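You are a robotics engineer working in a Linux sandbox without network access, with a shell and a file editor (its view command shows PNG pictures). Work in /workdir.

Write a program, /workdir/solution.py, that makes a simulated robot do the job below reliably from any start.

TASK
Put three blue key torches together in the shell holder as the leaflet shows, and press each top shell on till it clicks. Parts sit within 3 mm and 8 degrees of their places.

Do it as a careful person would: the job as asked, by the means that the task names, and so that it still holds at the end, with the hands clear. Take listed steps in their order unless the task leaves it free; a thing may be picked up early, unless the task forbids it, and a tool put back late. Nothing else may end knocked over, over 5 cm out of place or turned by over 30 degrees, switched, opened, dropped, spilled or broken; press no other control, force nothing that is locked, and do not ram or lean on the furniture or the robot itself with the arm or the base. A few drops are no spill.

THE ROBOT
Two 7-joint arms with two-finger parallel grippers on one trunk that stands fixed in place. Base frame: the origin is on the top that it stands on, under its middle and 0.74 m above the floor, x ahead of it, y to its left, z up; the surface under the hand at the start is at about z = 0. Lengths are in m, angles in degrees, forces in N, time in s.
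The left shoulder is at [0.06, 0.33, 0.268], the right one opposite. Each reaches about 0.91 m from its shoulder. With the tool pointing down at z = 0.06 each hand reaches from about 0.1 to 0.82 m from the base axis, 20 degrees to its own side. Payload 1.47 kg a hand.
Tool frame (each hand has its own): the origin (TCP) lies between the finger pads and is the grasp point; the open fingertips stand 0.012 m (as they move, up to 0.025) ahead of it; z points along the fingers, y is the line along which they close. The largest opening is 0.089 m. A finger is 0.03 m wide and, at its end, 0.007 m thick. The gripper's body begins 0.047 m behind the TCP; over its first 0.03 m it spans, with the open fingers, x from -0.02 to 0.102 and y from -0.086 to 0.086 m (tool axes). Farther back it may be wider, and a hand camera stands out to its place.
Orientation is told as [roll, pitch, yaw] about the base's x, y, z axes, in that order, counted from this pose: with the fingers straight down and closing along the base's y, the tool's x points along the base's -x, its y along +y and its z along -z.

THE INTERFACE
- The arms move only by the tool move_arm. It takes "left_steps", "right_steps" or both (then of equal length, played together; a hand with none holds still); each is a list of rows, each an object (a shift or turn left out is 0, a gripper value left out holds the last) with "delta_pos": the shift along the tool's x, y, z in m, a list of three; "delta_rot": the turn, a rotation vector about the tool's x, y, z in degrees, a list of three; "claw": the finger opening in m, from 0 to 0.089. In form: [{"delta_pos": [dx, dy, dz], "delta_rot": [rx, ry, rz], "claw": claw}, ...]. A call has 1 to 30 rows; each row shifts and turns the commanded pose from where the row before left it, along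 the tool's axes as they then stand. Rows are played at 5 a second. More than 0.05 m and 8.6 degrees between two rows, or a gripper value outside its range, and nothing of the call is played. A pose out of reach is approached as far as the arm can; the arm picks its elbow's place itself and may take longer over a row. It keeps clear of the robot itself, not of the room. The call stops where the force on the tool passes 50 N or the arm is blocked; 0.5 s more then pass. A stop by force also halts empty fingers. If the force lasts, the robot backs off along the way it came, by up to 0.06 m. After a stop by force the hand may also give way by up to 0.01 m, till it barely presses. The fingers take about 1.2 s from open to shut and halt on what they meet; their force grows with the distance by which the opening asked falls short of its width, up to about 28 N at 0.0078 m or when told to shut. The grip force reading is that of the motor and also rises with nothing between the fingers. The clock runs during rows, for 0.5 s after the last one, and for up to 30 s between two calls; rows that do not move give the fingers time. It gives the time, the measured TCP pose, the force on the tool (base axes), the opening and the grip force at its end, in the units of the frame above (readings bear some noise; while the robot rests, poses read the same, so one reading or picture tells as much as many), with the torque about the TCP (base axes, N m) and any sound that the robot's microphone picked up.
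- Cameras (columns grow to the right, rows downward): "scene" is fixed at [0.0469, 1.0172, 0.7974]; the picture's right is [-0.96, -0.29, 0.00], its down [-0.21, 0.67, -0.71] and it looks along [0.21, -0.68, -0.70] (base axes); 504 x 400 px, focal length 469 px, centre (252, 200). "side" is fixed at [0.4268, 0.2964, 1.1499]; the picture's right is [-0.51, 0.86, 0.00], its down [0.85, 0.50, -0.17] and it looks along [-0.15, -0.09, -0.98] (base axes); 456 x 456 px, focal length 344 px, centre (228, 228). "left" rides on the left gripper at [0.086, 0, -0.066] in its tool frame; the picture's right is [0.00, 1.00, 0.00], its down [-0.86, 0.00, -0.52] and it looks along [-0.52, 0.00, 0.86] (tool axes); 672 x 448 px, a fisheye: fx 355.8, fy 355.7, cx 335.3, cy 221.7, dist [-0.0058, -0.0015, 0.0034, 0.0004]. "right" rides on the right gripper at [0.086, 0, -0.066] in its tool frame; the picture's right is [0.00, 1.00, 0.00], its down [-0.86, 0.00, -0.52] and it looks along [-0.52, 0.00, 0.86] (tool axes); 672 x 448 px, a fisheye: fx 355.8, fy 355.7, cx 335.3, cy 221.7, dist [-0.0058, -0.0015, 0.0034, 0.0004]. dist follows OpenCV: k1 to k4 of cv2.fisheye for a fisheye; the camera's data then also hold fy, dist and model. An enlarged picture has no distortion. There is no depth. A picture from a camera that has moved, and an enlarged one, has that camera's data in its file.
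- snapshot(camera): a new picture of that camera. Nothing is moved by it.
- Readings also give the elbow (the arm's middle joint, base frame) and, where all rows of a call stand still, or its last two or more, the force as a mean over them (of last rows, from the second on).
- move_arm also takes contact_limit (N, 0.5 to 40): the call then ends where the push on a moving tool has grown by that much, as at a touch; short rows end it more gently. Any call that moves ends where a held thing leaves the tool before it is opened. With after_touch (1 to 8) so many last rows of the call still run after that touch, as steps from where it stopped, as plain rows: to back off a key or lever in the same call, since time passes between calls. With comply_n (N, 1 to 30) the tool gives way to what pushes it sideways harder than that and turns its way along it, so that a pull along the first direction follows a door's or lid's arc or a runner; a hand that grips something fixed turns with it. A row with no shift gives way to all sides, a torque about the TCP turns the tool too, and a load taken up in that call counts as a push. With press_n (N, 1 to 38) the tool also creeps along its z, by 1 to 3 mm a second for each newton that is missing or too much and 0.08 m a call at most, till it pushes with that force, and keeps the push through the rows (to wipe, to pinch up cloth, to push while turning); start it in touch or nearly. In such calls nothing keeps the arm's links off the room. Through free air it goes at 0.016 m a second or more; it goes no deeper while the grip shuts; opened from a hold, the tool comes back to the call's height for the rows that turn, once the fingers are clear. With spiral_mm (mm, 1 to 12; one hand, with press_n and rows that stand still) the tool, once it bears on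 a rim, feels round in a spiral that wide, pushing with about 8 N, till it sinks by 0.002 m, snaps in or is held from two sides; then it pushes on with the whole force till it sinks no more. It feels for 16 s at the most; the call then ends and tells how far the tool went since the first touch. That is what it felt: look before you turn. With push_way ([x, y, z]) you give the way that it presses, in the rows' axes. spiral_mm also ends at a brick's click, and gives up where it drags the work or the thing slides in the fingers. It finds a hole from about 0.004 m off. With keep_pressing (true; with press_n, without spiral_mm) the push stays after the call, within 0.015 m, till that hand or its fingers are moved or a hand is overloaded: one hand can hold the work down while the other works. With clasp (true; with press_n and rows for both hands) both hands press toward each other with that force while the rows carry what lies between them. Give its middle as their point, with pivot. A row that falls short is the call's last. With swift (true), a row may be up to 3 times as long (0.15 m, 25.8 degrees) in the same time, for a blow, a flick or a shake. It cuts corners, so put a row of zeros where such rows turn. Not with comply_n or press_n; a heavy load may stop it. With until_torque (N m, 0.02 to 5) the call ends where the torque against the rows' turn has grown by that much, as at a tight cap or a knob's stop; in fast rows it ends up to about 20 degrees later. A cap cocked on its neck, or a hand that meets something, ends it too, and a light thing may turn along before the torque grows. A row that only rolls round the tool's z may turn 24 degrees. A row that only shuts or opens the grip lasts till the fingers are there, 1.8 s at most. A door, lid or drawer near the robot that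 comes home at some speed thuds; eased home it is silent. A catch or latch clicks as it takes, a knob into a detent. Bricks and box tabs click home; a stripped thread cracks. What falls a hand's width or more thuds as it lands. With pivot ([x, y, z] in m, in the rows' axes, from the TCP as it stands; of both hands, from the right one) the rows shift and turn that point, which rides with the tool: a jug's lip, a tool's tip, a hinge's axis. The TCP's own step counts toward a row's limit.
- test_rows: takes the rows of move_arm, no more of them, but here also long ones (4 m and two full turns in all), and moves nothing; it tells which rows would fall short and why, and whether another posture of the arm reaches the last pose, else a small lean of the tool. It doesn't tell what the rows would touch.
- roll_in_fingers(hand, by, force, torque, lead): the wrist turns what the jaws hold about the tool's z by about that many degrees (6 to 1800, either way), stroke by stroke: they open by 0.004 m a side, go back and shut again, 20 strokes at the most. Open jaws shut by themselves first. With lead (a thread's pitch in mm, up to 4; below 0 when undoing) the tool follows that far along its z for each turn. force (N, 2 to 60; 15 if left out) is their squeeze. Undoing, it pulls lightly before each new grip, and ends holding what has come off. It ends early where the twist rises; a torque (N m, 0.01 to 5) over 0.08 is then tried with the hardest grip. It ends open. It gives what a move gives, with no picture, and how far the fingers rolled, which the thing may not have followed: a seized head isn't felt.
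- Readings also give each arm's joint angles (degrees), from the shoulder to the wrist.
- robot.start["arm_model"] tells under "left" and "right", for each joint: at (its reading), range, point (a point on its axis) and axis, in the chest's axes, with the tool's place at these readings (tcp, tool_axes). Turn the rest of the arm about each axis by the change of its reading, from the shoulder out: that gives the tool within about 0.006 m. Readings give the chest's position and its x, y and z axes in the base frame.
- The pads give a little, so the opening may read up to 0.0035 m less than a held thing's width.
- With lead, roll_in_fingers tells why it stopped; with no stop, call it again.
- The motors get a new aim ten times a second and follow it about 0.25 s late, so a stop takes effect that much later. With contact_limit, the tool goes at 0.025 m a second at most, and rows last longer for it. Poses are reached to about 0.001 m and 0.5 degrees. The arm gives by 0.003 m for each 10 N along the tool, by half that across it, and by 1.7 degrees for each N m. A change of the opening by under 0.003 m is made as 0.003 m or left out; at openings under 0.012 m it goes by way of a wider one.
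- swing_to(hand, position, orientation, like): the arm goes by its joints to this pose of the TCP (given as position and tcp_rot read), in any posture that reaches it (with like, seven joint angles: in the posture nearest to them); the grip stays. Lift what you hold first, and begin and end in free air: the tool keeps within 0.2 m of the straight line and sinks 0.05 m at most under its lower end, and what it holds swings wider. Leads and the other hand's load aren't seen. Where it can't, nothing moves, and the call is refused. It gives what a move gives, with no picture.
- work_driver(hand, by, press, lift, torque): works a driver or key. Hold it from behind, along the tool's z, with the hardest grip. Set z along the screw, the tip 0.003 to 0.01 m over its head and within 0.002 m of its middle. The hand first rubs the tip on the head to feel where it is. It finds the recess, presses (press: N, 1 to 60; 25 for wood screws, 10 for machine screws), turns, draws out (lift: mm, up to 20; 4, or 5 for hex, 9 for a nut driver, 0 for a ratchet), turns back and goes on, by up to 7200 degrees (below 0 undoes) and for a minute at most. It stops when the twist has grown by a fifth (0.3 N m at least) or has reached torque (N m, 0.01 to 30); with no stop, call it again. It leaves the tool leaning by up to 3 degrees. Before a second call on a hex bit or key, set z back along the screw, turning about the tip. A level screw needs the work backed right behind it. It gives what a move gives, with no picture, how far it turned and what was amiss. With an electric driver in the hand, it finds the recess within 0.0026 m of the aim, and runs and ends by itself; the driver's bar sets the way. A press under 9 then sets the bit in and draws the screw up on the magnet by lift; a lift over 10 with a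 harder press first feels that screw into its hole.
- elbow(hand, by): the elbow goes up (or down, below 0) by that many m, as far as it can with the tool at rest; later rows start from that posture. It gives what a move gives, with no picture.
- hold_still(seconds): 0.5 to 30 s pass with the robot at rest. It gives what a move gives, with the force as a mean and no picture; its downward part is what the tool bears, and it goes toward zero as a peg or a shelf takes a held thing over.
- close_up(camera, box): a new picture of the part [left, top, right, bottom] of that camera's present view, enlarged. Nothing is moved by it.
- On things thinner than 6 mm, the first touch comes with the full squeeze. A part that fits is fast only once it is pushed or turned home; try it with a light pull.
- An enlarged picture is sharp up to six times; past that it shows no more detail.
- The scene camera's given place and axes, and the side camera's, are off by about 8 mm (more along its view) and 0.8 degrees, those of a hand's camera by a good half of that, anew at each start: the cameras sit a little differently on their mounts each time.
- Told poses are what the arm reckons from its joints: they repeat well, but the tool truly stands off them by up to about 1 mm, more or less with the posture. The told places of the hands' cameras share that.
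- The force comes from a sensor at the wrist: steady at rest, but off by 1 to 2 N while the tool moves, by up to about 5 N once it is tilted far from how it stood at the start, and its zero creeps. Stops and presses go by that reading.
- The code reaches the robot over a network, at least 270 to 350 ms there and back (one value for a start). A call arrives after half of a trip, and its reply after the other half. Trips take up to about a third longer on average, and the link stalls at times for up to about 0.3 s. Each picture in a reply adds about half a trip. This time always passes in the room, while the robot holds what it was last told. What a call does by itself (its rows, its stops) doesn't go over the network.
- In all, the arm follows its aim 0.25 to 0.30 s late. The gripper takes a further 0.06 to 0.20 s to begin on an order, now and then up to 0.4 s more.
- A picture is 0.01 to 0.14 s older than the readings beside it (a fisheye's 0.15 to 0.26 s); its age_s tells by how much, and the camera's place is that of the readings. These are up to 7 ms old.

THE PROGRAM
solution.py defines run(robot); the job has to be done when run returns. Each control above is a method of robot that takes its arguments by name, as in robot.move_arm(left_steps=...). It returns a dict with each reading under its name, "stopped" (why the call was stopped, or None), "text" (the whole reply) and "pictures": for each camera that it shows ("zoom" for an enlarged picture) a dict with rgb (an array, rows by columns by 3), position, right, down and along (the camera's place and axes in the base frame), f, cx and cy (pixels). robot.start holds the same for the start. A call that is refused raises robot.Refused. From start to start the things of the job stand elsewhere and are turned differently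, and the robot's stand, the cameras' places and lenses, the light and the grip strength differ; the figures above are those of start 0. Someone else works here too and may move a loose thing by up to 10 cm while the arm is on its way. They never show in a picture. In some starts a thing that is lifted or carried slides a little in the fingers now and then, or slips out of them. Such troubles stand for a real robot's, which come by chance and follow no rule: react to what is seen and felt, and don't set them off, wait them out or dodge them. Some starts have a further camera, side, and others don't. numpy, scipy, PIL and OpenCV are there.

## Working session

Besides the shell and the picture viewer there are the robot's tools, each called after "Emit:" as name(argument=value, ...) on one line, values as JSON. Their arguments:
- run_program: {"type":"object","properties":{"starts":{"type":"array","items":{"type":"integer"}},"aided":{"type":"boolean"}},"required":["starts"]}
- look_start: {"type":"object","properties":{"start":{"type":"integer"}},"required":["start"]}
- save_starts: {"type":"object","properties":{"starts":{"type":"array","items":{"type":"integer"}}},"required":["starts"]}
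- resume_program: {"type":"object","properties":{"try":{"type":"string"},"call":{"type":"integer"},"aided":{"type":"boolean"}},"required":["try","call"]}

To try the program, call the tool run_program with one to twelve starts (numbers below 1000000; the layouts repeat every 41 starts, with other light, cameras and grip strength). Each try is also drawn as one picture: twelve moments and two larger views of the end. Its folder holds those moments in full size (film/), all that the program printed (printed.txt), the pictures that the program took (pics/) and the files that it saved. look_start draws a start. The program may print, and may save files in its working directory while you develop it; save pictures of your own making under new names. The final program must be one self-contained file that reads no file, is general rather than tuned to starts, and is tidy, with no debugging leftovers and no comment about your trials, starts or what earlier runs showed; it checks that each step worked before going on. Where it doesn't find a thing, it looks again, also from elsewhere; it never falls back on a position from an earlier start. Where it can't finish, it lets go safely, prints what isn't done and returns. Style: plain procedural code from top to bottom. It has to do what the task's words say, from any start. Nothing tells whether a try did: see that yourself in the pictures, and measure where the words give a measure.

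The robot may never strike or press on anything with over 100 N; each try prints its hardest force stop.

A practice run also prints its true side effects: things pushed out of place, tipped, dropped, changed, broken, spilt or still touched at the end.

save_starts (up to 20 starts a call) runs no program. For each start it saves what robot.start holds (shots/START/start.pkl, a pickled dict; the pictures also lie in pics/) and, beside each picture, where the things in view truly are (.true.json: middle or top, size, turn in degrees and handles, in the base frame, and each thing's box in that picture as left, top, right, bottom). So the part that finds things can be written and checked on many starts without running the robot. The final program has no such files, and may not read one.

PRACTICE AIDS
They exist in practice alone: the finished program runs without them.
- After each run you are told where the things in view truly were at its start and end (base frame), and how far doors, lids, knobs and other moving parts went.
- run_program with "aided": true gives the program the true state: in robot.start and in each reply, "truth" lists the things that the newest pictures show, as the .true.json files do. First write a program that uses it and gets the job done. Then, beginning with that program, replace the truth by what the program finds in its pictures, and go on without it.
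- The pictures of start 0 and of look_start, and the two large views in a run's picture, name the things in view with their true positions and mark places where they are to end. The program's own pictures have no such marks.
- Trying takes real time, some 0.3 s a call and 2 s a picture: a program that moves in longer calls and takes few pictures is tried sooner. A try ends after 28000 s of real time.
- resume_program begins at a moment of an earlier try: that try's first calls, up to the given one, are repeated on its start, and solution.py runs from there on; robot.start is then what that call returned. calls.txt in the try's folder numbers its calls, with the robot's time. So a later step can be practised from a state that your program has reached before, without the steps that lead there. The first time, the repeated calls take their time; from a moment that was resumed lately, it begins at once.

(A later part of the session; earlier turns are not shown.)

```bash
cd /workdir; cat src/80_main*; cat src/70_handle*
```

```text
# ------------------------------------------------------------------ the job


def loose_parts(world, kind):
    return [thing for thing in world['things'] if thing['kind'] == kind and 'nest' not in thing]


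def next_move(world, loose, nests):
    """The one of these parts that is easiest to bring to one of these nests, the way and the nest; or None.

    Where no grip serves at both ends, the way has a stop on the table.
    """
    kind = loose[0]['kind']
    seats = {nest: nest_pose(world, nest) @ KINDS[kind]['seat'] for nest in nests}
    moves = []
    for thing in loose:
        ways = [(direct_way(world, thing, seat), nest) for nest, seat in seats.items()]
        ways = [(way, nest) for way, nest in ways if way]
        moves += [(way['price'] + len(ways) + 3 * thing.get('tries', 0), thing, way, nest) for way, nest in ways]
    for _, thing, way, nest in sorted(moves, key=lambda move: move[0]):
        if allowed(world, thing, way):
            return thing, way, nest
    for skews in ((0,), (10, -10, 20, -20, 30, -30)):
        relays = [(thing, way) for thing in loose
                  for way in ways_to_take(world, thing, other_grips(kind, thing['pose'], skews))[:40]]
        relays.sort(key=lambda relay: relay[1]['price'] + 3 * relay[0].get('tries', 0))
        for thing, way in islice((relay for relay in relays if allowed(world, *relay)), 12):
            for nest in nests:
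                if stop_for(world, thing, way, [seats[nest]]) is not None:
                    return thing, way, nest
    return None


def nests_lacking(world, kind):
    """The nests that hold all the parts before this kind, and not this one."""
    before = list(KINDS)[:list(KINDS).index(kind)]
    held = [parts_in(world, nest) for nest in range(3)]
    return [nest for nest in range(3) if kind not in held[nest] and all(other in held[nest] for other in before)]


def advance(world, kind):
    """Bring one part of this kind nearer to its seat. Returns whether there was anything to try."""
    if not loose_parts(world, kind):
        seek(world, world['arms'][0], kind, world['holder'][:3, 3], np.inf)
    loose = loose_parts(world, kind)
    on_holder = [thing for thing in loose if floor_under(world, points_of(thing).mean(0)) and thing.get('tries', 0) < 4]
    choices = (next_move(world, group, nests_lacking(world, kind)) for group in (on_holder, loose) if group)
    choice = next(filter(None, choices), None)
    if choice is None:
        trace('NO WAY', kind)
        return False
    thing, way, nest = choice
    trace(kind, 'to', nest, way['arm']['hand'], 'price', way['price'], 'relay' * ('release' in way))
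    if kind == 'top shell' and 'release' not in way and not inspect(world, way['arm'], nest):
        return True
    thing['tries'] = thing.get('tries', 0) + 1
    if take(world, thing, way):
        if 'release' in way:
            lay_down(world, thing, way, nest_pose(world, nest) @ KINDS[kind]['seat'])
            thing['tries'] -= 1
        else:
            put_in(world, thing, way, nest)
    if 'nest' in thing and kind == 'top shell':
        press_shut(world, way['arm'], nest)
    elif 'nest' in thing:
        inspect(world, way['arm'], nest)
    save_world(world)
    return True


def forget(world, kind):
    """Forget the loose parts of this kind and the grips that failed, so that they are seen and tried afresh."""
    world['things'] = [thing for thing in world['things'] if thing['kind'] != kind or 'nest' in thing]
    for arm in world['arms']:
        arm['failed'] = []


def assemble(world):
    """Put in the parts, kind after kind, going back to any that has left its seat."""
    moves_left = dict.fromkeys(KINDS, 24)
    while True:
        kind = next((kind for kind in KINDS if moves_left[kind] > 0 and nests_lacking(world, kind)), None)
        if kind is None:
            return
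        moves_left[kind] -= 1
        if not advance(world, kind):
            moves_left[kind] -= 8
            forget(world, kind)
            survey(world, True)


def finish(world):
    """Put down what a hand still holds, take the hands clear, and tell what isn't done."""
    for arm in world['arms']:
        if len(arm['load']):
            lower(arm, at_height(arm['pose'], 0), (-1,), 3)
            let_go(dict(arm=arm, span=0))
    for arm in world['arms']:
        park(world, arm)
    for nest in range(3):
        lacking = [kind for kind in KINDS if kind not in parts_in(world, nest)]
        if lacking:
            print('Not done: torch %d lacks its %s.' % (nest + 1, ', '.join(lacking)))


def run(robot):
    world = dict(arms=[new_arm(robot, hand) for hand in ('left', 'right')], things=[], trays=[], holder=None, leaflet=None)
    try:
        if take_stock(world):
            assemble(world)
        else:
            print('Not done: the holder was not found.')
    except robot.Refused as refusal:
        print('Stopped, as the robot refused a call:', refusal)
    finish(world)


# ------------------------------------------------------------------ taking a part


def lower(arm, goal, heights, step=1.5):
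    """Go down to the goal by way of these heights over it, till something is met. Returns the height left.

    The force reading wavers as the tool moves, so a touch where none is due counts only the second time.
    """
    for height in heights:
        if all(arm['pose'][2, 3] > goal[2, 3] + height and move(arm, [drawn_back(goal, height)], step, contact_limit=3)
               for _ in range(1 + (height >= 0))):
            break
    trace('    lower', heights[-1], arm['pose'][:3, 3] - goal[:3, 3], six_of(inverse(goal) @ arm['pose'])[3:], arm['force'], arm['gap'])
    return arm['pose'][2, 3] - goal[2, 3]


def rise(arm):
    move(arm, [drawn_back(arm['aim'], 5), drawn_back(arm['aim'], 14), clear_above(arm, arm['aim'], arm['gap'])], 12)


def holds(way):
    return way['width'] - 4.5 < way['arm']['gap'] < way['span'] + 2.5


def let_go(way, slack=5):
    arm = way['arm']
    set_fingers(arm, max(way['span'], arm['gap']) + slack)
    trace('  opened', arm['gap'], arm['force'])
    arm['load'] = arm['load'][:0]
    rise(arm)


def look_again(world, arm, thing):
    """Measure a loose part from close by. Returns how far it lies from where it was thought to be, or None."""
    model, leeway = KINDS[thing['kind']]['model'], PERCHED if thing.get('perched') else ON_MAT
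    view = close_view(arm, points_of(thing), 12)
    results = [refine(model, [screened(view, neighbours(world, thing))], pose, leeway, (0.4, 0.2))
               for reach, swing, count in ((4, 5, 1), (12, 180, 2))
               for pose, _ in locate(model, view, thing['pose'], reach, swing, leeway, count)]
    pose, found = max(results, key=lambda result: result[1] + 0.05 * (result is results[0]))
    trace('  look', thing['kind'], arm['hand'], six_of(pose), 'moved', six_of(inverse(thing['pose']) @ pose), [round(float(f), 2) for p, f in results])
    if found < 0.42:
        return None
    off = max(gap_between(thing['pose'], pose))
    thing['pose'] = pose
    return off


def take(world, thing, way):
    """Look at the part again, grip it and lift it. Returns whether the hand holds it."""
    arm, tool = way['arm'], thing['pose'] @ way['pose']
    if not travel(world, arm, clear_above(arm, tool, way['gap']), min(way['gap'] + 20, WIDEST)):
        arm['failed'] += [tool, tool]
        return False
    off = look_again(world, arm, thing)
    if off is None:
        arm['failed'].append(tool)
        find_again(world, arm, thing)
    if off is None or off > 5:
        return False
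    tool = thing['pose'] @ way['pose']
    move(arm, [drawn_back(tool, 30)], claw=way['gap'])
    left = lower(arm, tool, (14, 5), 4)
    if lowest(tool, way['width']) < 3.5 and left < 6.5:
        # So near the mat, its height is felt.
        over = lowest(tool, arm['gap']) - points_of(thing)[:, 2].min()
        left = lower(arm, tool, (-9,), 2) + over
        move(arm, [raised(tool, left)])
    elif left < 6.5:
        left = lower(arm, tool, (0,), 2.5)
    arrived = left < 3.5 and norm((arm['pose'] - tool)[:2, 3]) < 2.5
    if arrived:
        set_fingers(arm, max(way['width'] - 8, 0))
    trace('  gripped', left, arm['gap'], arm['force'], arm['pose'][:3, 3] - tool[:3, 3])
    if not (arrived and holds(way)):
        trace('  GRIP FAILED')
        arm['failed'].append(tool)
        let_go(way, way['gap'] - max(way['span'], arm['gap']))
        return False
    way.update(taken=arm['pose'], held=inverse(arm['pose']) @ thing['pose'])
    arm['load'] = apply(way['held'], KINDS[thing['kind']]['model']['points'])
    thing['perched'] = False
    rise(arm)
    return still_held(world, thing, way)


def still_held(world, thing, way):
    """Whether the part is still between the fingers; if it isn't, it is looked for."""
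    arm = way['arm']
    thing['pose'] = arm['pose'] @ way['held']
    if holds(way):
        return True
    trace('  LOST', thing['kind'], six_of(thing['pose']), arm['gap'], arm['text'][:200].split('\n')[0], arm['text'][-60:].split('\n')[-1])
    let_go(way)
    find_again(world, arm, thing)
    return False


def measure_held(thing, way):
    """See how the part lies in the fingers now. Returns whether it was seen.

    Along the line of sight, a small part's place is hardly told by the picture.
    """
    arm, model = way['arm'], KINDS[thing['kind']]['model']
    thing['pose'] = arm['pose'] @ way['held']
    views = [close_view(arm, points_of(thing), 8)]
    tips = shift(apply(way['held'], middle_of(model))[0], 0, tip_ahead(way['width']) - 4)
    x, _, z = (tips - arm['eye'])[:3, 3]
    axes = arm['pose'] @ tips @ turn(y=np.degrees(np.arctan2(x, z)))
    for slides, tilts in (((0, 2, -2, 4, -4), (0,)), ((0, 2.5, -2.5, 5, -5, 8, -8), (0, 12, -12, 24, -24))):
        guesses = [axes @ shift(x) @ turn(y=tilt) @ inverse(axes) @ thing['pose'] for x in slides for tilt in tilts]
        pose, found = best_fit(model, views, guesses, (3, 1, size_of(model) ** 2 / 500, 2, 8, 2), axes)
        trace('  held', six_of(inverse(thing['pose']) @ pose), found, 'gap', arm['gap'])
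        if found > 0.56:
            break
    if found > 0.4:
        thing['pose'], way['held'] = pose, inverse(arm['pose']) @ pose
    return found > 0.4


def lay_down(world, thing, way, seat):
    """Put the held part on a free place of the table, or else back where it was taken."""
    arm = way['arm']
    for seats in ([seat], [seat], [], [], None):
        stop = None if seats is None else stop_for(world, thing, way, seats)
        if stop is None and seats is not None:
            continue
        tool = way['taken'] if stop is None else stop @ way['release']
        if travel(world, arm, clear_above(arm, tool, arm['gap']), step=25):
            if not move(arm, [drawn_back(tool, 30)], 12) and lower(arm, tool, (12, 5), 4) < 7:
                lower(arm, tool, (-6,), 2)
        if not still_held(world, thing, way):
            return
        if stop is None or gap_between(arm['pose'], tool)[0] < 22:
            trace('  laid', thing['kind'], six_of(thing['pose']))
            if stop is not None:
                thing['pose'] = stop @ way['rest']
            let_go(way)
            return
        trace('  STOP FAILED')
        arm['failed'] += [tool, tool]
        rise(arm)


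# ------------------------------------------------------------------ putting a part in

IN_NEST = (2, 2, 1.5, 0.4, 0.4, 1.5)
# For each kind of part: how far over its seat it meets the first thing that could stop it, how low in
# the torch the fingertips can go, how far it may drop into its seat, and how far it may sit off the pads' place.
SEATING = {
    'bottom shell': (9, 1, 3, 6), 'cell module': (6, RIM, 3, 4), 'reflector': (8, RIM, 4.5, 5),
    'button': (4, RIM, 3.3, 1.5), 'swivel ring': (4, 2, 0, 6), 'top shell': (4, RIM - 3, 0, 6)}
# Where to aim beside the seat, along and across the part, in one try after another.
NUDGES = [(0, 0), (0, 0.5), (0, -0.5), (0, 0), (-0.7, 0), (0.7, 0)]


def vantage(world, thing, way, seat, points):
    """A pose near the seat, with the tool turned as for it, from which the camera sees these points."""
    arm = way['arm']
    above = clear_above(arm, seat @ way['pose'], arm['gap'])
    choices = []
    for x in (0, -20, -40, -60):
        for y in (0, 35, -35, 70, -70):
            tool = above @ shift(x, y)
            if in_reach(arm, tool, 3) and room_left(world, apply(tool, np.vstack([hand_points(60), arm['load']]))) > 6:
                view = screened(dict(outlook(arm, tool), **arm['lens']), [dict(thing, pose=tool @ way['held'])])
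                choices.append((share_in_sight(view, points) - np.hypot(x, y) / 400, tool))
    return max(choices, key=lambda choice: choice[0], default=(0, above))[1]


def measure_nest(world, view, nest):
    """The pose of the torch in this nest: that of its bottom shell, or of the outline printed for it; or None."""
    parts = parts_in(world, nest)
    shell = parts.pop('bottom shell', None)
    model, pose = (KINDS['bottom shell']['model'], shell['pose']) if shell else (NEST, nest_pose(world, nest))
    guesses = [pose @ shift(x, y) for x, y in ((0, 0), (2, 0), (-2, 0), (0, 1.6), (0, -1.6))]
    seen, found = best_fit(model, [screened(view, parts.values())], guesses, IN_NEST)
    trace('  nest', nest, six_of(inverse(nest_pose(world, nest)) @ seen), found)
    if found < 0.4:
        return None
    if shell:
        shell['pose'] = seen
    return seen


def unrolled(kind, pose):
    """A pose in a part's frame, less its roll about the torch's axis if the part may turn freely about that."""
    return turn(x=-np.degrees(np.arctan(pose[2, 1] / pose[1, 1])) * (kind in ('reflector', 'swivel ring'))) @ pose


def height_to_spare(thing, way):
    """How far over its seat the part will be when the fingertips meet the torch; None if the grip has gone astray."""
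    kind, grip = thing['kind'], unrolled(thing['kind'], inverse(way['held']))
    _, floor, drop, leeway = SEATING[kind]
    askew = kind == 'swivel ring' and abs(way['held'][1, 2]) > 0.09
    spare = max(floor - apply(KINDS[kind]['seat'] @ grip, hand_points(way['width']))[:, 2].min(), 0)
    slide = (apply(grip, [0, 0, 25]) - apply(way['pose'], [0, 0, 25]))[0]
    trace('  grip off', spare, slide, gap_between(grip, way['pose'])[1])
    return None if askew or spare > drop or not -6 < slide < leeway or gap_between(grip, way['pose'])[1] > 16 else spare


def put_in(world, thing, way, nest):
    """Lower the held part into its seat and let go. If it won't go in, it is laid on the table."""
    arm, kind = way['arm'], thing['kind']
    torch = nest_pose(world, nest)
    outline = apply(torch, NEST['points'])
    for nudge in NUDGES:
        arrived = travel(world, arm, vantage(world, thing, way, torch @ KINDS[kind]['seat'], outline), step=25)
        if not still_held(world, thing, way):
            return
        if not arrived:
            arm['failed'].append(torch @ KINDS[kind]['seat'] @ way['pose'])
            break
        spare = height_to_spare(thing, way) if measure_held(thing, way) else None
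        seen = measure_nest(world, screened(close_view(arm, outline, 8), [thing]), nest)
        if spare is None or seen is None:
            break
        seat = seen @ KINDS[kind]['seat']
        tool, entry = seat @ shift(*nudge) @ unrolled(kind, inverse(way['held'])), SEATING[kind][0]
        move(arm, [at_height(tool, arm['pose'][2, 3]), raised(tool, entry + 14)], 15)
        if not still_held(world, thing, way):
            return
        left = lower(arm, tool, (entry + 8, entry + 4.5, entry + 1.5), 3)
        if left < entry + 3:
            left = lower(arm, tool, (-3,))
        trace('  left', kind, left, 'spare', spare, 'nudge', nudge)
        if kind == 'cell module' and spare + 1.6 < left < entry + 3:
            play(arm, [{}] * 5, press_n=6, spiral_mm=3)
            play(arm, [{'delta_pos': [0, 0, -0.003]}])
            arm['aim'] = arm['pose']
            left = arm['pose'][2, 3] - tool[2, 3]
            trace('  SPIRAL', arm['pose'][:3, 3] - tool[:3, 3], arm['force'], [l for l in arm['text'].split('\n') if ':' not in l[:28]])
        if left < spare + (2.9 if kind == 'top shell' else 1.6) or not holds(way):
            if kind == 'top shell' and holds(way):
                thing['clicked'] = push(arm, 12)
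            thing.update(pose=seat, nest=nest)
            let_go(way, 2.4 if kind == 'button' else 5)
            return
        trace('  STUCK')
        rise(arm)
    trace('  GIVING UP THIS GRIP')
    way.update(release_for(kind, inverse(way['held']), way['width']))
    lay_down(world, thing, way, torch @ KINDS[kind]['seat'])


def push(arm, force):
    """Press down from where the tool touches, up to this force. Returns whether that clicked.

    The arm yields by turning at its shoulder. It is aimed along that turn, or the fingers would drag the work.
    """
    x, y, z = arm['pose'][:3, 3] - arm['shoulder']
    start = arm['pose']
    move(arm, [shift(*force * np.array([x * z, y * z, -x * x - y * y]) / (x * x + y * y)) @ arm['pose']], 1.6, contact_limit=force)
    heard = ' '.join(line for line in arm['text'].splitlines() if line.startswith('heard'))
    trace('  pressed', force, six_of(inverse(start) @ arm['pose']), arm['force'], heard, arm['text'].split('\n')[0], [l for l in arm['text'].split('\n') if 'stopped' in l])
    return 'snap' in heard or 'click' in heard


def press_shut(world, arm, nest):
    """Press the top shell on with the shut fingertips. One that won't click is taken off again."""
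    top = parts_in(world, nest)['top shell']
    yaw = 180 * round((yaw_of(arm['pose'] @ DOWN) - yaw_of(top['pose'])) / 180)
    for x, force in ((-6, 32), (-6, 38), (-24, 38), (24, 38)):
        tool = top['pose'] @ hand_pose(x, 1.65, 2 * RIM + tip_ahead(0), yaw)
        travel(world, arm, clear_above(arm, raised(tool, 8), 0), 0)
        move(arm, [raised(tool, 9)])
        lower(arm, tool, (-4,))
        top['clicked'] = push(arm, force) or top.get('clicked')
        rise(arm)
        if top['clicked']:
            true_up(world, arm, nest)
            return
    trace('  NO CLICK')
    seat = top['pose']
    top.update(pose=raised(seat, 3), perched=True)
    del top['nest']
    for way in ways_to_take(world, top, other_grips('top shell', top['pose']))[:1]:
        if take(world, top, way):
            lay_down(world, top, way, seat)


def true_up(world, arm, nest):
    """Closing a torch can swing its ring aside. If it did, the fingers bring the ring back in line."""
    top, ring = (parts_in(world, nest)[kind] for kind in ('top shell', 'swivel ring'))
    twist = polar(arm, arm['pose'])[3]
    for pitch in (31, 20, 10):
        travel(world, arm, lookout(world, arm, apply(top['pose'], [-30, 0, RIM]), 150, twist, pitch), WIDEST)
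        view = close_view(arm, np.vstack([points_of(top), points_of(ring)]), 6)
        guesses = [top['pose'] @ shift(0, y) for y in (0, 1.6, -1.6)]
        pose, found = best_fit(KINDS['top shell']['model'], [view], guesses, IN_NEST)
        if found > 0.42:
            top['pose'] = pose
        ring['pose'] = top['pose'] @ KINDS['swivel ring']['seat']
        guesses = [ring['pose'] @ shift(17) @ turn(z=yaw) @ shift(-17) for yaw in (0, 4, -4, 8, -8)]
        trace('  top', six_of(inverse(nest_pose(world, nest)) @ pose), found)
        pose, found = best_fit(KINDS['swivel ring']['model'], [screened(view, [top])], guesses, (2, 2, 1, 4, 4, 6))
        trace('  ring', six_of(inverse(ring['pose']) @ pose), found)
        if found > 0.42 and abs(yaw_of(inverse(top['pose']) @ pose)) < 4:
            return
        trace('  RING ASKEW')
        for way in ways_to_take(world, ring, seat_grips('swivel ring'))[:1]:
            tool = ring['pose'] @ way['pose']
            if travel(world, way['arm'], clear_above(way['arm'], tool, 46), 46):
                if lower(way['arm'], tool, (14, 0), 4) < 3:
                    set_fingers(way['arm'], way['width'])
                let_go(way, 10)


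def sits(world, thing, view):
    """Measure a part of a torch, and return whether it is in its place."""
    part, alone = KINDS[thing['kind']], thing['kind'] == 'bottom shell'
    torch = nest_pose(world, thing['nest']) if alone else parts_in(world, thing['nest'])['bottom shell']['pose']
    seat = torch @ part['seat']
    guesses = [thing['pose']] + [raised(seat, z) for z in (3, 6)]
    pose, found = best_fit(part['model'], [screened(view, neighbours(world, thing))], guesses, (2, 2, 2, 4, 4, 4))
    distance, angle = gap_between(shift(), unrolled(thing['kind'], inverse(seat) @ pose))
    good = found > 0.42 and (distance < 6 and angle < 3 if alone else distance < 2.6 and angle < 6)
    trace('  check', thing['kind'], six_of(inverse(seat) @ pose), found, '' if good else 'BAD')
    if found > 0.42:
        thing['pose'] = pose
    return good


def inspect(world, arm, nest):
    """Return whether the parts of this open torch sit in their places; those that don't count as loose again."""
    parts = parts_in(world, nest)
    doubted = [thing for thing in parts.values() if thing['kind'] != 'bottom shell' or len(parts) == 1]
    twist = polar(arm, arm['pose'])[3]
    for again in (0, 1, 2):
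        target = np.mean([points_of(thing).mean(0) for thing in doubted], 0)
        travel(world, arm, lookout(world, arm, target, 165, twist + again * (60 if twist < 180 else -60), 10 * again), WIDEST)
        view = close_view(arm, np.vstack([points_of(thing) for thing in parts.values()]), 6)
        measure_nest(world, view, nest)
        doubted = [thing for thing in doubted
                   if not sits(world, thing, close_view(arm, points_of(thing), 10) if again else view)]
        if not doubted:
            return True
    for thing in doubted:
        trace('  MISPLACED', thing['kind'])
        thing['perched'] = True
        del thing['nest']
    return False
```

```bash
cd /workdir; cat src/00_head* src/30_motion* src/40_look* src/45_room*
```

```text
"""Assemble three key torches in the shell holder.

Lengths are in mm and angles in degrees, except at the robot's interface.
A pose is a 4 x 4 matrix. A torch's frame has x along the lamp's axis towards
the mouth, y towards the finger hole, and z = 0 under its bottom shell.
"""
from functools import lru_cache
from itertools import islice, product

import cv2
import numpy as np
from scipy import ndimage
from scipy.optimize import least_squares
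from scipy.spatial import KDTree
from scipy.spatial.transform import Rotation

# ------------------------------------------------------------------ poses


def shift(x=0.0, y=0.0, z=0.0):
    pose = np.eye(4)
    pose[:3, 3] = x, y, z
    return pose


def turn(x=0.0, y=0.0, z=0.0):
    """The pose that turns by this rotation vector."""
    pose = np.eye(4)
    pose[:3, :3] = cv2.Rodrigues(np.radians([x, y, z], dtype=float))[0]
    return pose


def pose_from(six):
    return shift(*six[:3]) @ turn(*six[3:6])


def six_of(pose):
    return np.r_[pose[:3, 3], Rotation.from_matrix(pose[:3, :3]).as_rotvec(degrees=True)]


def inverse(pose):
    return np.linalg.inv(pose)


def apply(pose, points):
    return np.asarray(points, float) @ pose[:3, :3].T + pose[:3, 3]


def yaw_of(pose):
    return np.degrees(np.arctan2(pose[1, 0], pose[0, 0]))


def norm(vectors):
    return np.linalg.norm(vectors, axis=-1)


def gap_between(a, b):
    """Distance and angle between two poses."""
    six = six_of(inverse(a) @ b)
    return norm(six[:3]), norm(six[3:])




# ------------------------------------------------------------------ moving an arm

DOWN = np.diag([-1.0, 1.0, -1.0, 1.0])
WRIST = (0, 0, -247)
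WIDEST = 88.9
FELL_SHORT = 'fell short'


def hand_pose(x, y, z, yaw, pitch=0.0):
    return shift(x, y, z) @ turn(z=yaw) @ turn(y=pitch) @ DOWN


def note(arm, reply):
    """Keep the readings of a reply, and return why its call was stopped."""
    hand = arm['hand']
    angles = Rotation.from_euler('xyz', reply[hand + '_tcp_rot'], degrees=True).as_rotvec(degrees=True)
    arm['pose'] = shift(*np.multiply(reply[hand + '_position'], 1000)) @ turn(*angles) @ DOWN
    arm['gap'] = 1000 * reply[hand + '_finger_gap']
    arm['force'] = np.array(reply.get(hand + '_mean force', reply[hand + '_contact_force']))
    arm['joints'] = reply[hand + '_joint angles']
    arm['text'] = reply.get('text', '')
    return reply.get('stopped')


def polar(arm, pose):
    """A tool pose as the wrist's radius and bearing from the shoulder, the height, the twist and two angles of lean.

    The twist runs from 0 to 360, and the wrist can't pass from one end to the other.
    """
    x, y, _ = apply(pose, WRIST) - arm['shoulder']
    bearing = np.degrees(np.arctan2(y, x))
    axis = np.cross([0, 0, -1], pose[:3, 2])
    lean = axis * np.degrees(np.arctan2(norm(axis), -pose[2, 2])) / (norm(axis) + 1e-12)
    yaw = yaw_of(turn(*-lean) @ pose @ DOWN)
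    return np.r_[np.hypot(x, y), bearing, pose[2, 3], (yaw - bearing) % 360, apply(turn(z=-yaw), lean)[:2]]


def unpolar(arm, radius, bearing, height, twist, roll=0.0, pitch=0.0):
    attitude = turn(z=twist) @ turn(roll, pitch) @ DOWN
    x, y, _ = apply(attitude, WRIST)
    return shift(*arm['shoulder'][:2]) @ turn(z=bearing) @ shift(radius - x, -y, height) @ attitude


def path(arm, goals, step=40.0, start=None):
    """Poses round the shoulder through the goals, near enough to each other to be rows."""
    a = polar(arm, arm['pose'] if start is None else start)
    if start is None:
        a[3] += 360 * np.round((180 + arm['side'] * arm['joints'][6] - a[3]) / 360)
    poses = []
    for goal in goals:
        b = polar(arm, goal)
        d = b - a
        length = 10 * norm(np.diff([unpolar(arm, *(a + d * k / 10))[:3, 3] for k in range(11)], axis=0)).max()
        count = int(max(length / step, (abs(d[1] + d[3]) + norm(d[4:])) / 7.6) + 0.999) or 1
        poses += [unpolar(arm, *(a + d * (k + 1) / count)) for k in range(count)]
        a = b
    return poses


def rows_through(start, poses):
    steps = [six_of(inverse(a) @ b) for a, b in zip([start] + poses, poses)]
    return [{'delta_pos': (s[:3] / 1000).tolist(), 'delta_rot': s[3:].tolist()} for s in steps]


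def play(arm, rows, **options):
    stopped = note(arm, arm['robot'].move_arm(**{arm['hand'] + '_steps': rows}, **options))
    if stopped:
        arm['aim'] = arm['pose']
    return stopped


def move(arm, goals, step=40.0, claw=None, **options):
    """Go through the goals, and return what stopped the hand, if anything.

    Of a small miss at the end, the next move makes up half, as the rest is scatter.
    """
    while goals:
        poses = path(arm, goals, step)
        poses, goals = poses[:30], poses[30:]
        rows = rows_through(arm['aim'], poses)
        if claw is not None:
            rows[0]['claw'] = claw / 1000
        stopped = play(arm, rows, **options)
        miss = six_of(inverse(poses[-1]) @ arm['pose'])
        if not stopped and ('out of reach' in arm['text'] and norm(miss) > 2 or norm(miss) > 8):
            stopped = FELL_SHORT
        arm['aim'] = arm['pose'] if stopped or np.abs(miss).max() > 1.5 else poses[-1] @ pose_from(miss / 2)
        if stopped:
            return stopped
    return None


def set_fingers(arm, claw):
    return play(arm, [{'claw': claw / 1000}, {}])


def raised(pose, by):
    return shift(z=by) @ pose


def at_height(pose, height):
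    return raised(pose, height - pose[2, 3])


def tip_ahead(gap):
    """How far the fingertips stand ahead of the TCP at this opening."""
    return np.sqrt(55 ** 2 - (gap / 2 - 9) ** 2) - 29.8


# ------------------------------------------------------------------ taking pictures


def camera_pose(picture):
    pose = shift(*np.multiply(picture['position'], 1000))
    axes = np.stack([picture['right'], picture['down'], picture['along']], 1)
    pose[:3, :3] = Rotation.from_matrix(axes).as_matrix()
    return pose


def lens_of(picture):
    lens = dict(f=picture['f'], centre=np.array([picture['cx'], picture['cy']]) - 0.5,
                size=np.array(np.shape(picture['rgb'])[1::-1]))
    if picture.get('model') == 'fisheye':
        lens['dist'] = np.array(picture['dist'])
    return lens


def finger_pose(gap, yaw):
    return turn(z=yaw) @ shift(0, gap / 2, tip_ahead(gap))


def finger_screens(gap):
    """Triangles, in the tool's frame, that hide what the fingers hide."""
    sections = [(0.6, 16.3, 7.6), (-8, 16.3, 9), (-45, 16.5, 17), (-75, 24, 45)]
    points, faces, _ = loft([wire(rectangle(-x, x, -0.3, y), z)[0] for z, x, y in sections], caps=True)
    return np.vstack([apply(finger_pose(gap, yaw), points)[faces] for yaw in (0, 180)])


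def outlook(arm, tool):
    """Where the camera is, and what the fingers hide, with the tool at this pose."""
    return dict(arm=arm, tool=tool, pose=tool @ arm['eye'],
                screens=apply(inverse(arm['eye']), finger_screens(arm['gap'])))


def screened(view, things):
    """The same view, knowing what these things hide."""
    models = [(inverse(view['pose']) @ thing['pose'], KINDS[thing['kind']]['model']) for thing in things]
    return dict(view, screens=np.vstack([view['screens']] + [apply(p, m['points'])[m['faces']] for p, m in models]))


def view_from(arm, picture):
    image = cv2.GaussianBlur(np.asarray(picture['rgb'], np.float32), (0, 0), 0.6 if 'dist' in picture else 1.0)
    noise = np.median(norm(image[::3, 2::3] - image[::3, :-2:3])) / 2
    return dict(outlook(arm, arm['pose']), **lens_of(picture), image=image, faint=1.0 + 2 * noise)


def wide_view(arm):
    return view_from(arm, arm['robot'].snapshot(camera=arm['hand'])['pictures'][arm['hand']])


def close_view(arm, points, margin=4.0):
    """An enlarged picture that holds these points of the base frame."""
    seen = apply(inverse(arm['pose'] @ arm['eye']), points)
    spots = pixels(arm['lens'], seen)
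    room = margin * arm['lens']['f'] / norm(seen).min()
    middle = np.clip((spots.min(0) + spots.max(0)) / 2, 20, arm['lens']['size'] - 20)
    half = max(np.ptp(spots, axis=0).max() / 2 + room, 30)
    box = np.r_[np.maximum(middle - half, 0), np.minimum(middle + half, arm['lens']['size'])]
    reply = arm['robot'].close_up(camera=arm['hand'], box=[int(edge) for edge in box])
    return view_from(arm, reply['pictures']['zoom'])


def new_arm(robot, hand):
    side = 1 if hand == 'left' else -1
    arm = dict(robot=robot, hand=hand, side=side, parked=False, load=np.zeros((0, 3)), failed=[],
               shoulder=np.array([60.0, 330.0 * side, 268.0]))
    note(arm, robot.start)
    picture = robot.snapshot(camera=hand)['pictures'][hand]
    arm['eye'] = inverse(arm['pose']) @ camera_pose(picture)
    arm['lens'] = lens_of(picture)
    arm['aim'] = arm['pose']
    return arm


# ------------------------------------------------------------------ where a hand can go

HIGH = 330.0
CARRY = 48.0
# The places of the arms' feet and of the camera's post, and their radii at some heights.
POSTS = [((60, 330), (15, 45, 330, 400), (58, 69, 71, 0)), ((60, -330), (15, 45, 330, 400), (58, 69, 71, 0)),
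         ((0, 0), (25, 35, 105, 115), (48, 30, 30, 10))]
# The least and the greatest radius of the wrist, and the least height, on one way round after another.
DETOURS = [(250, 400, 0), (250, 330, 0), (250, 260, 0), (340, 340, 0), (250, 330, 200), (340, 340, 200),
           (250, 330, HIGH), (400, 400, HIGH)]


@lru_cache
def hand_points(gap):
    """Points that outline the fingers, the gripper's body and the camera, in the tool's frame."""
    tip, half, knuckle = tip_ahead(gap), gap / 2, 53 + 0.4 * gap
    finger = np.vstack([grid((-15.5, 15.5), (half, half + 7), (tip - 38, tip)),
                        grid((-9, 9), (half + 14, half + 14), (tip - 38, tip - 9)),
                        grid((-18, 18), (half + 28, half + 28), (tip - 42, tip - 42)),
                        grid((-18, 18), (knuckle, knuckle), (tip - 85, tip - 55))])
    wrist = [wire(circle(48, 12), z)[0] for z in (-80, -150, -220, -290)]
    return np.vstack([finger, finger * [1, -1, 1], grid((75, 110), (-22, 22), (-58, -58)),
                      grid((112, 112), (-22, 22), (-100, -100)), grid((-56, -56), (-20, 20), (-78, -78))] + wrist)


def room_left(world, points):
    """How far these points keep from the leaflet, the arms' feet, the camera's post and its bracket."""
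    x, y, z = np.moveaxis(points, -1, 0)
    gaps = [norm(points[..., :2] - place) - np.interp(z, heights, radii) for place, heights, radii in POSTS]
    gaps.append(np.max([np.abs(x) - 73, np.abs(y) - 26, np.abs(z - 99) - 8], 0))
    if world['leaflet'] is not None:
        x, y, z = np.moveaxis(apply(inverse(world['leaflet']), points), -1, 0)
        gaps.append(np.max([0.5 * z - 0.866 * x, np.abs(y) - 212, z - 265, x - 190], 0))
    return np.min(gaps, 0).min(-1)


def from_post(pose):
    """The level step to this pose from the nearest foot or post."""
    return min((pose[:2, 3] - place for place, _, _ in POSTS), key=norm)


def in_reach(arm, pose, margin=0.0):
    """Whether the arm's links and its last joint allow this pose."""
    wrist = apply(pose, WRIST) - arm['shoulder']
    along = wrist @ pose[:3, 2]
    across = norm(wrist - along * pose[:3, 2])
    radius, bearing, _, twist, *_ = polar(arm, pose)
    aside = np.degrees(np.arcsin(abs(cross2(wrist, pose[:3, 2])) / radius))
    return (135 + margin < np.hypot(along, across - 76) < 634 - margin
            and radius > (184 + margin if wrist[2] < 130 else 120)
            and norm(wrist[:2] + 2 * arm['shoulder'][:2] * [0, 1]) > 200 + margin
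            and abs(twist - 180) < 170 - margin - max(aside - 10, 0)
            and norm(wrist[:2] + arm['shoulder'][:2]) > 70
            and (-92 if radius > 280 else -125) < bearing * arm['side'] < 135)


def side_limited(arm, bearing, inward, outward):
    return arm['side'] * np.clip(arm['side'] * bearing, inward, outward)


def route(world, arm, goal, height, gap):
    """Poses by which the hand gets to the goal, all of it above this height, round the leaflet or over it."""
    points = np.vstack([hand_points(gap), arm['load']])
    height += max(pose[2, 3] - apply(pose, points)[:, 2].min() for pose in (arm['pose'], goal))
    ends = [at_height(pose, max(pose[2, 3], height)) for pose in (arm['pose'], goal)]
    a, b = (polar(arm, pose) for pose in ends)
    least = min(8, *(room_left(world, apply(pose, points)) - 2 for pose in ends))
    ways = [[]]
    for near, far, level in DETOURS:
        ways.append([unpolar(arm, np.clip(p[0], near, far), side_limited(arm, p[1], -75, 135), max(p[2], level), *p[3:])
                     for p in (a, b)])
    ways.append([at_height(pose, HIGH) for pose in ends])
    for way in ways:
        goals = [ends[0]] + way + [ends[1]]
        if all(room_left(world, apply(pose, points)) > least for pose in path(arm, goals[1:], 20, ends[0])):
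            break
    return [pose for pose, last in zip(goals + [goal], [arm['pose']] + goals) if sum(gap_between(pose, last)) > 0.01]


def withdraw(world, arm):
    """Draw the hand in, and then bring it upright, high over the table. Returns whether it is up there."""
    away = from_post(arm['pose'])
    if norm(away) < 135:
        move(arm, [shift(*25 * away / norm(away), 2) @ arm['pose']], 10)
    radius, bearing, height, twist, *lean = polar(arm, arm['pose'])
    for goal in (unpolar(arm, min(radius, 420), bearing, height, twist, *lean),
                 unpolar(arm, 330, side_limited(arm, bearing, -55, 110), HIGH, twist)):
        move(arm, route(world, arm, goal, CARRY, arm['gap']))
    return arm['pose'][2, 3] > HIGH - 30


def unwind(world, arm, goal):
    """The elbow drifts aside as the arm moves. Bring it upright, with the hand high and turned as for the goal."""
    _, bearing, _, twist, *_ = polar(arm, goal)
    side, bearing = arm['side'], side_limited(arm, bearing, -55, 110)
    pose = unpolar(arm, 330, bearing, HIGH, twist)
    if not withdraw(world, arm):
        return
    try:
        note(arm, arm['robot'].swing_to(hand=arm['hand'], position=(pose[:3, 3] / 1000).tolist(),
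                                        orientation=[0.0, 0.0, float(yaw_of(pose @ DOWN))],
                                        like=np.r_[-side * bearing, -29, 0, 127, 0, 82, side * (twist - 180)].tolist()))
    except arm['robot'].Refused as refusal:
        trace('  SWING REFUSED', refusal)
        return
    arm['aim'] = arm['pose']


def make_way(world, arm):
    for other in world['arms']:
        if other is not arm and not other['parked']:
            park(world, other)


def travel(world, arm, goal, claw=None, step=40.0):
    """Take the hand to the goal, after the other one has made way. Returns whether it got there."""
    make_way(world, arm)
    arm['parked'] = False
    gap = max(arm['gap'], claw or 0)
    stopped = move(arm, route(world, arm, goal, CARRY, gap) or [goal], step, claw)
    aside = abs(arm['joints'][2]) > (55 if in_reach(arm, at_height(goal, goal[2, 3] - 50), 15) else 25)
    if stopped == FELL_SHORT or (aside and not len(arm['load'])):
        trace('  unwind', arm['hand'], stopped, arm['joints'], polar(arm, goal))
        unwind(world, arm, goal)
        stopped = move(arm, route(world, arm, goal, CARRY, gap) or [goal], step, claw)
    if stopped:
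        trace('  FELL SHORT', arm['hand'], polar(arm, goal), arm['joints'], gap_between(arm['pose'], goal), stopped)
    return not stopped


def park(world, arm):
    """Take the hand out of the other one's way."""
    goal = unpolar(arm, 330, 80 * arm['side'], HIGH, 180)
    withdraw(world, arm)
    if move(arm, route(world, arm, goal, CARRY, arm['gap'])):
        trace('  PARK FELL SHORT', arm['joints'])
        unwind(world, arm, goal)
        move(arm, route(world, arm, goal, CARRY, arm['gap']))
    arm['parked'] = True


def drawn_back(pose, height):
    """A tool pose this much higher. A tool that leans far rises a little and then goes back along its fingers.

    Beside a foot, whose margin bulges upward, it backs away more flatly at first.
    """
    if height < 5 or pose[2, 2] < -0.93:
        return raised(pose, height)
    flatter = min(height - 5, 9) * (norm(from_post(pose)) < 135)
    return at_height(pose @ shift(z=(height - 5 + flatter) / min(pose[2, 2], -0.5)), pose[2, 3] + height)


def clear_above(arm, pose, gap):
    """This pose, drawn back till the hand and its load are over all that lies on the table."""
    return drawn_back(pose, CARRY + 1 - apply(pose, np.vstack([hand_points(gap), arm['load']]))[:, 2].min())


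def aimed(arm, target, distance, yaw, pitch):
    """The tool's pose from which the camera looks straight at the target."""
    pose = hand_pose(0, 0, 0, yaw, pitch)
    return shift(*target - apply(pose @ arm['eye'], [0, 0, distance])) @ pose


def lookout(world, arm, target, distance, twist, pitch):
    """A pose, as near to this one as the arm and the room allow, from which the camera sees the target."""
    bearing = polar(arm, shift(*target) @ DOWN)[1]
    for pull in (0, 40, -40, 80, -80, 120, -120, 160, -160, 200, -200, 240, 280, 320, 360):
        for farther in (0, 60, 120):
            aim = target - apply(turn(z=bearing), [pull, 0, 0])
            pose = aimed(arm, aim, distance + farther + 0.6 * abs(pull), bearing + twist, pitch)
            points = apply(pose, hand_points(WIDEST))
            if in_reach(arm, pose, 10) and room_left(world, points) > 15 and points[:, 2].min() > CARRY:
                return pose
    return arm['pose']


def clearance(points, tool, width, gap):
    """How far the points keep from a hand that comes in along its fingers and shuts them from the gap to the width."""
    x, y, z = apply(inverse(tool), points).T
    y, back = np.abs(y), tip_ahead(width) - z
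    blocks = [(np.abs(x) - 15.5, y - gap / 2 - 7, width / 2 - y, -back),
              (np.abs(x) - 9, y - gap / 2 - 14, width / 2 - y, 9 - back),
              (np.abs(x) - 18, y - gap / 2 - 28, 42 - back), (np.abs(x) - 18, y - 0.4 * gap - 53, 55 - back),
              (np.abs(x - 28) - 84, y - 22, z + 58)]
    return min(np.max(sides, 0).min(initial=np.inf) for sides in blocks)
```

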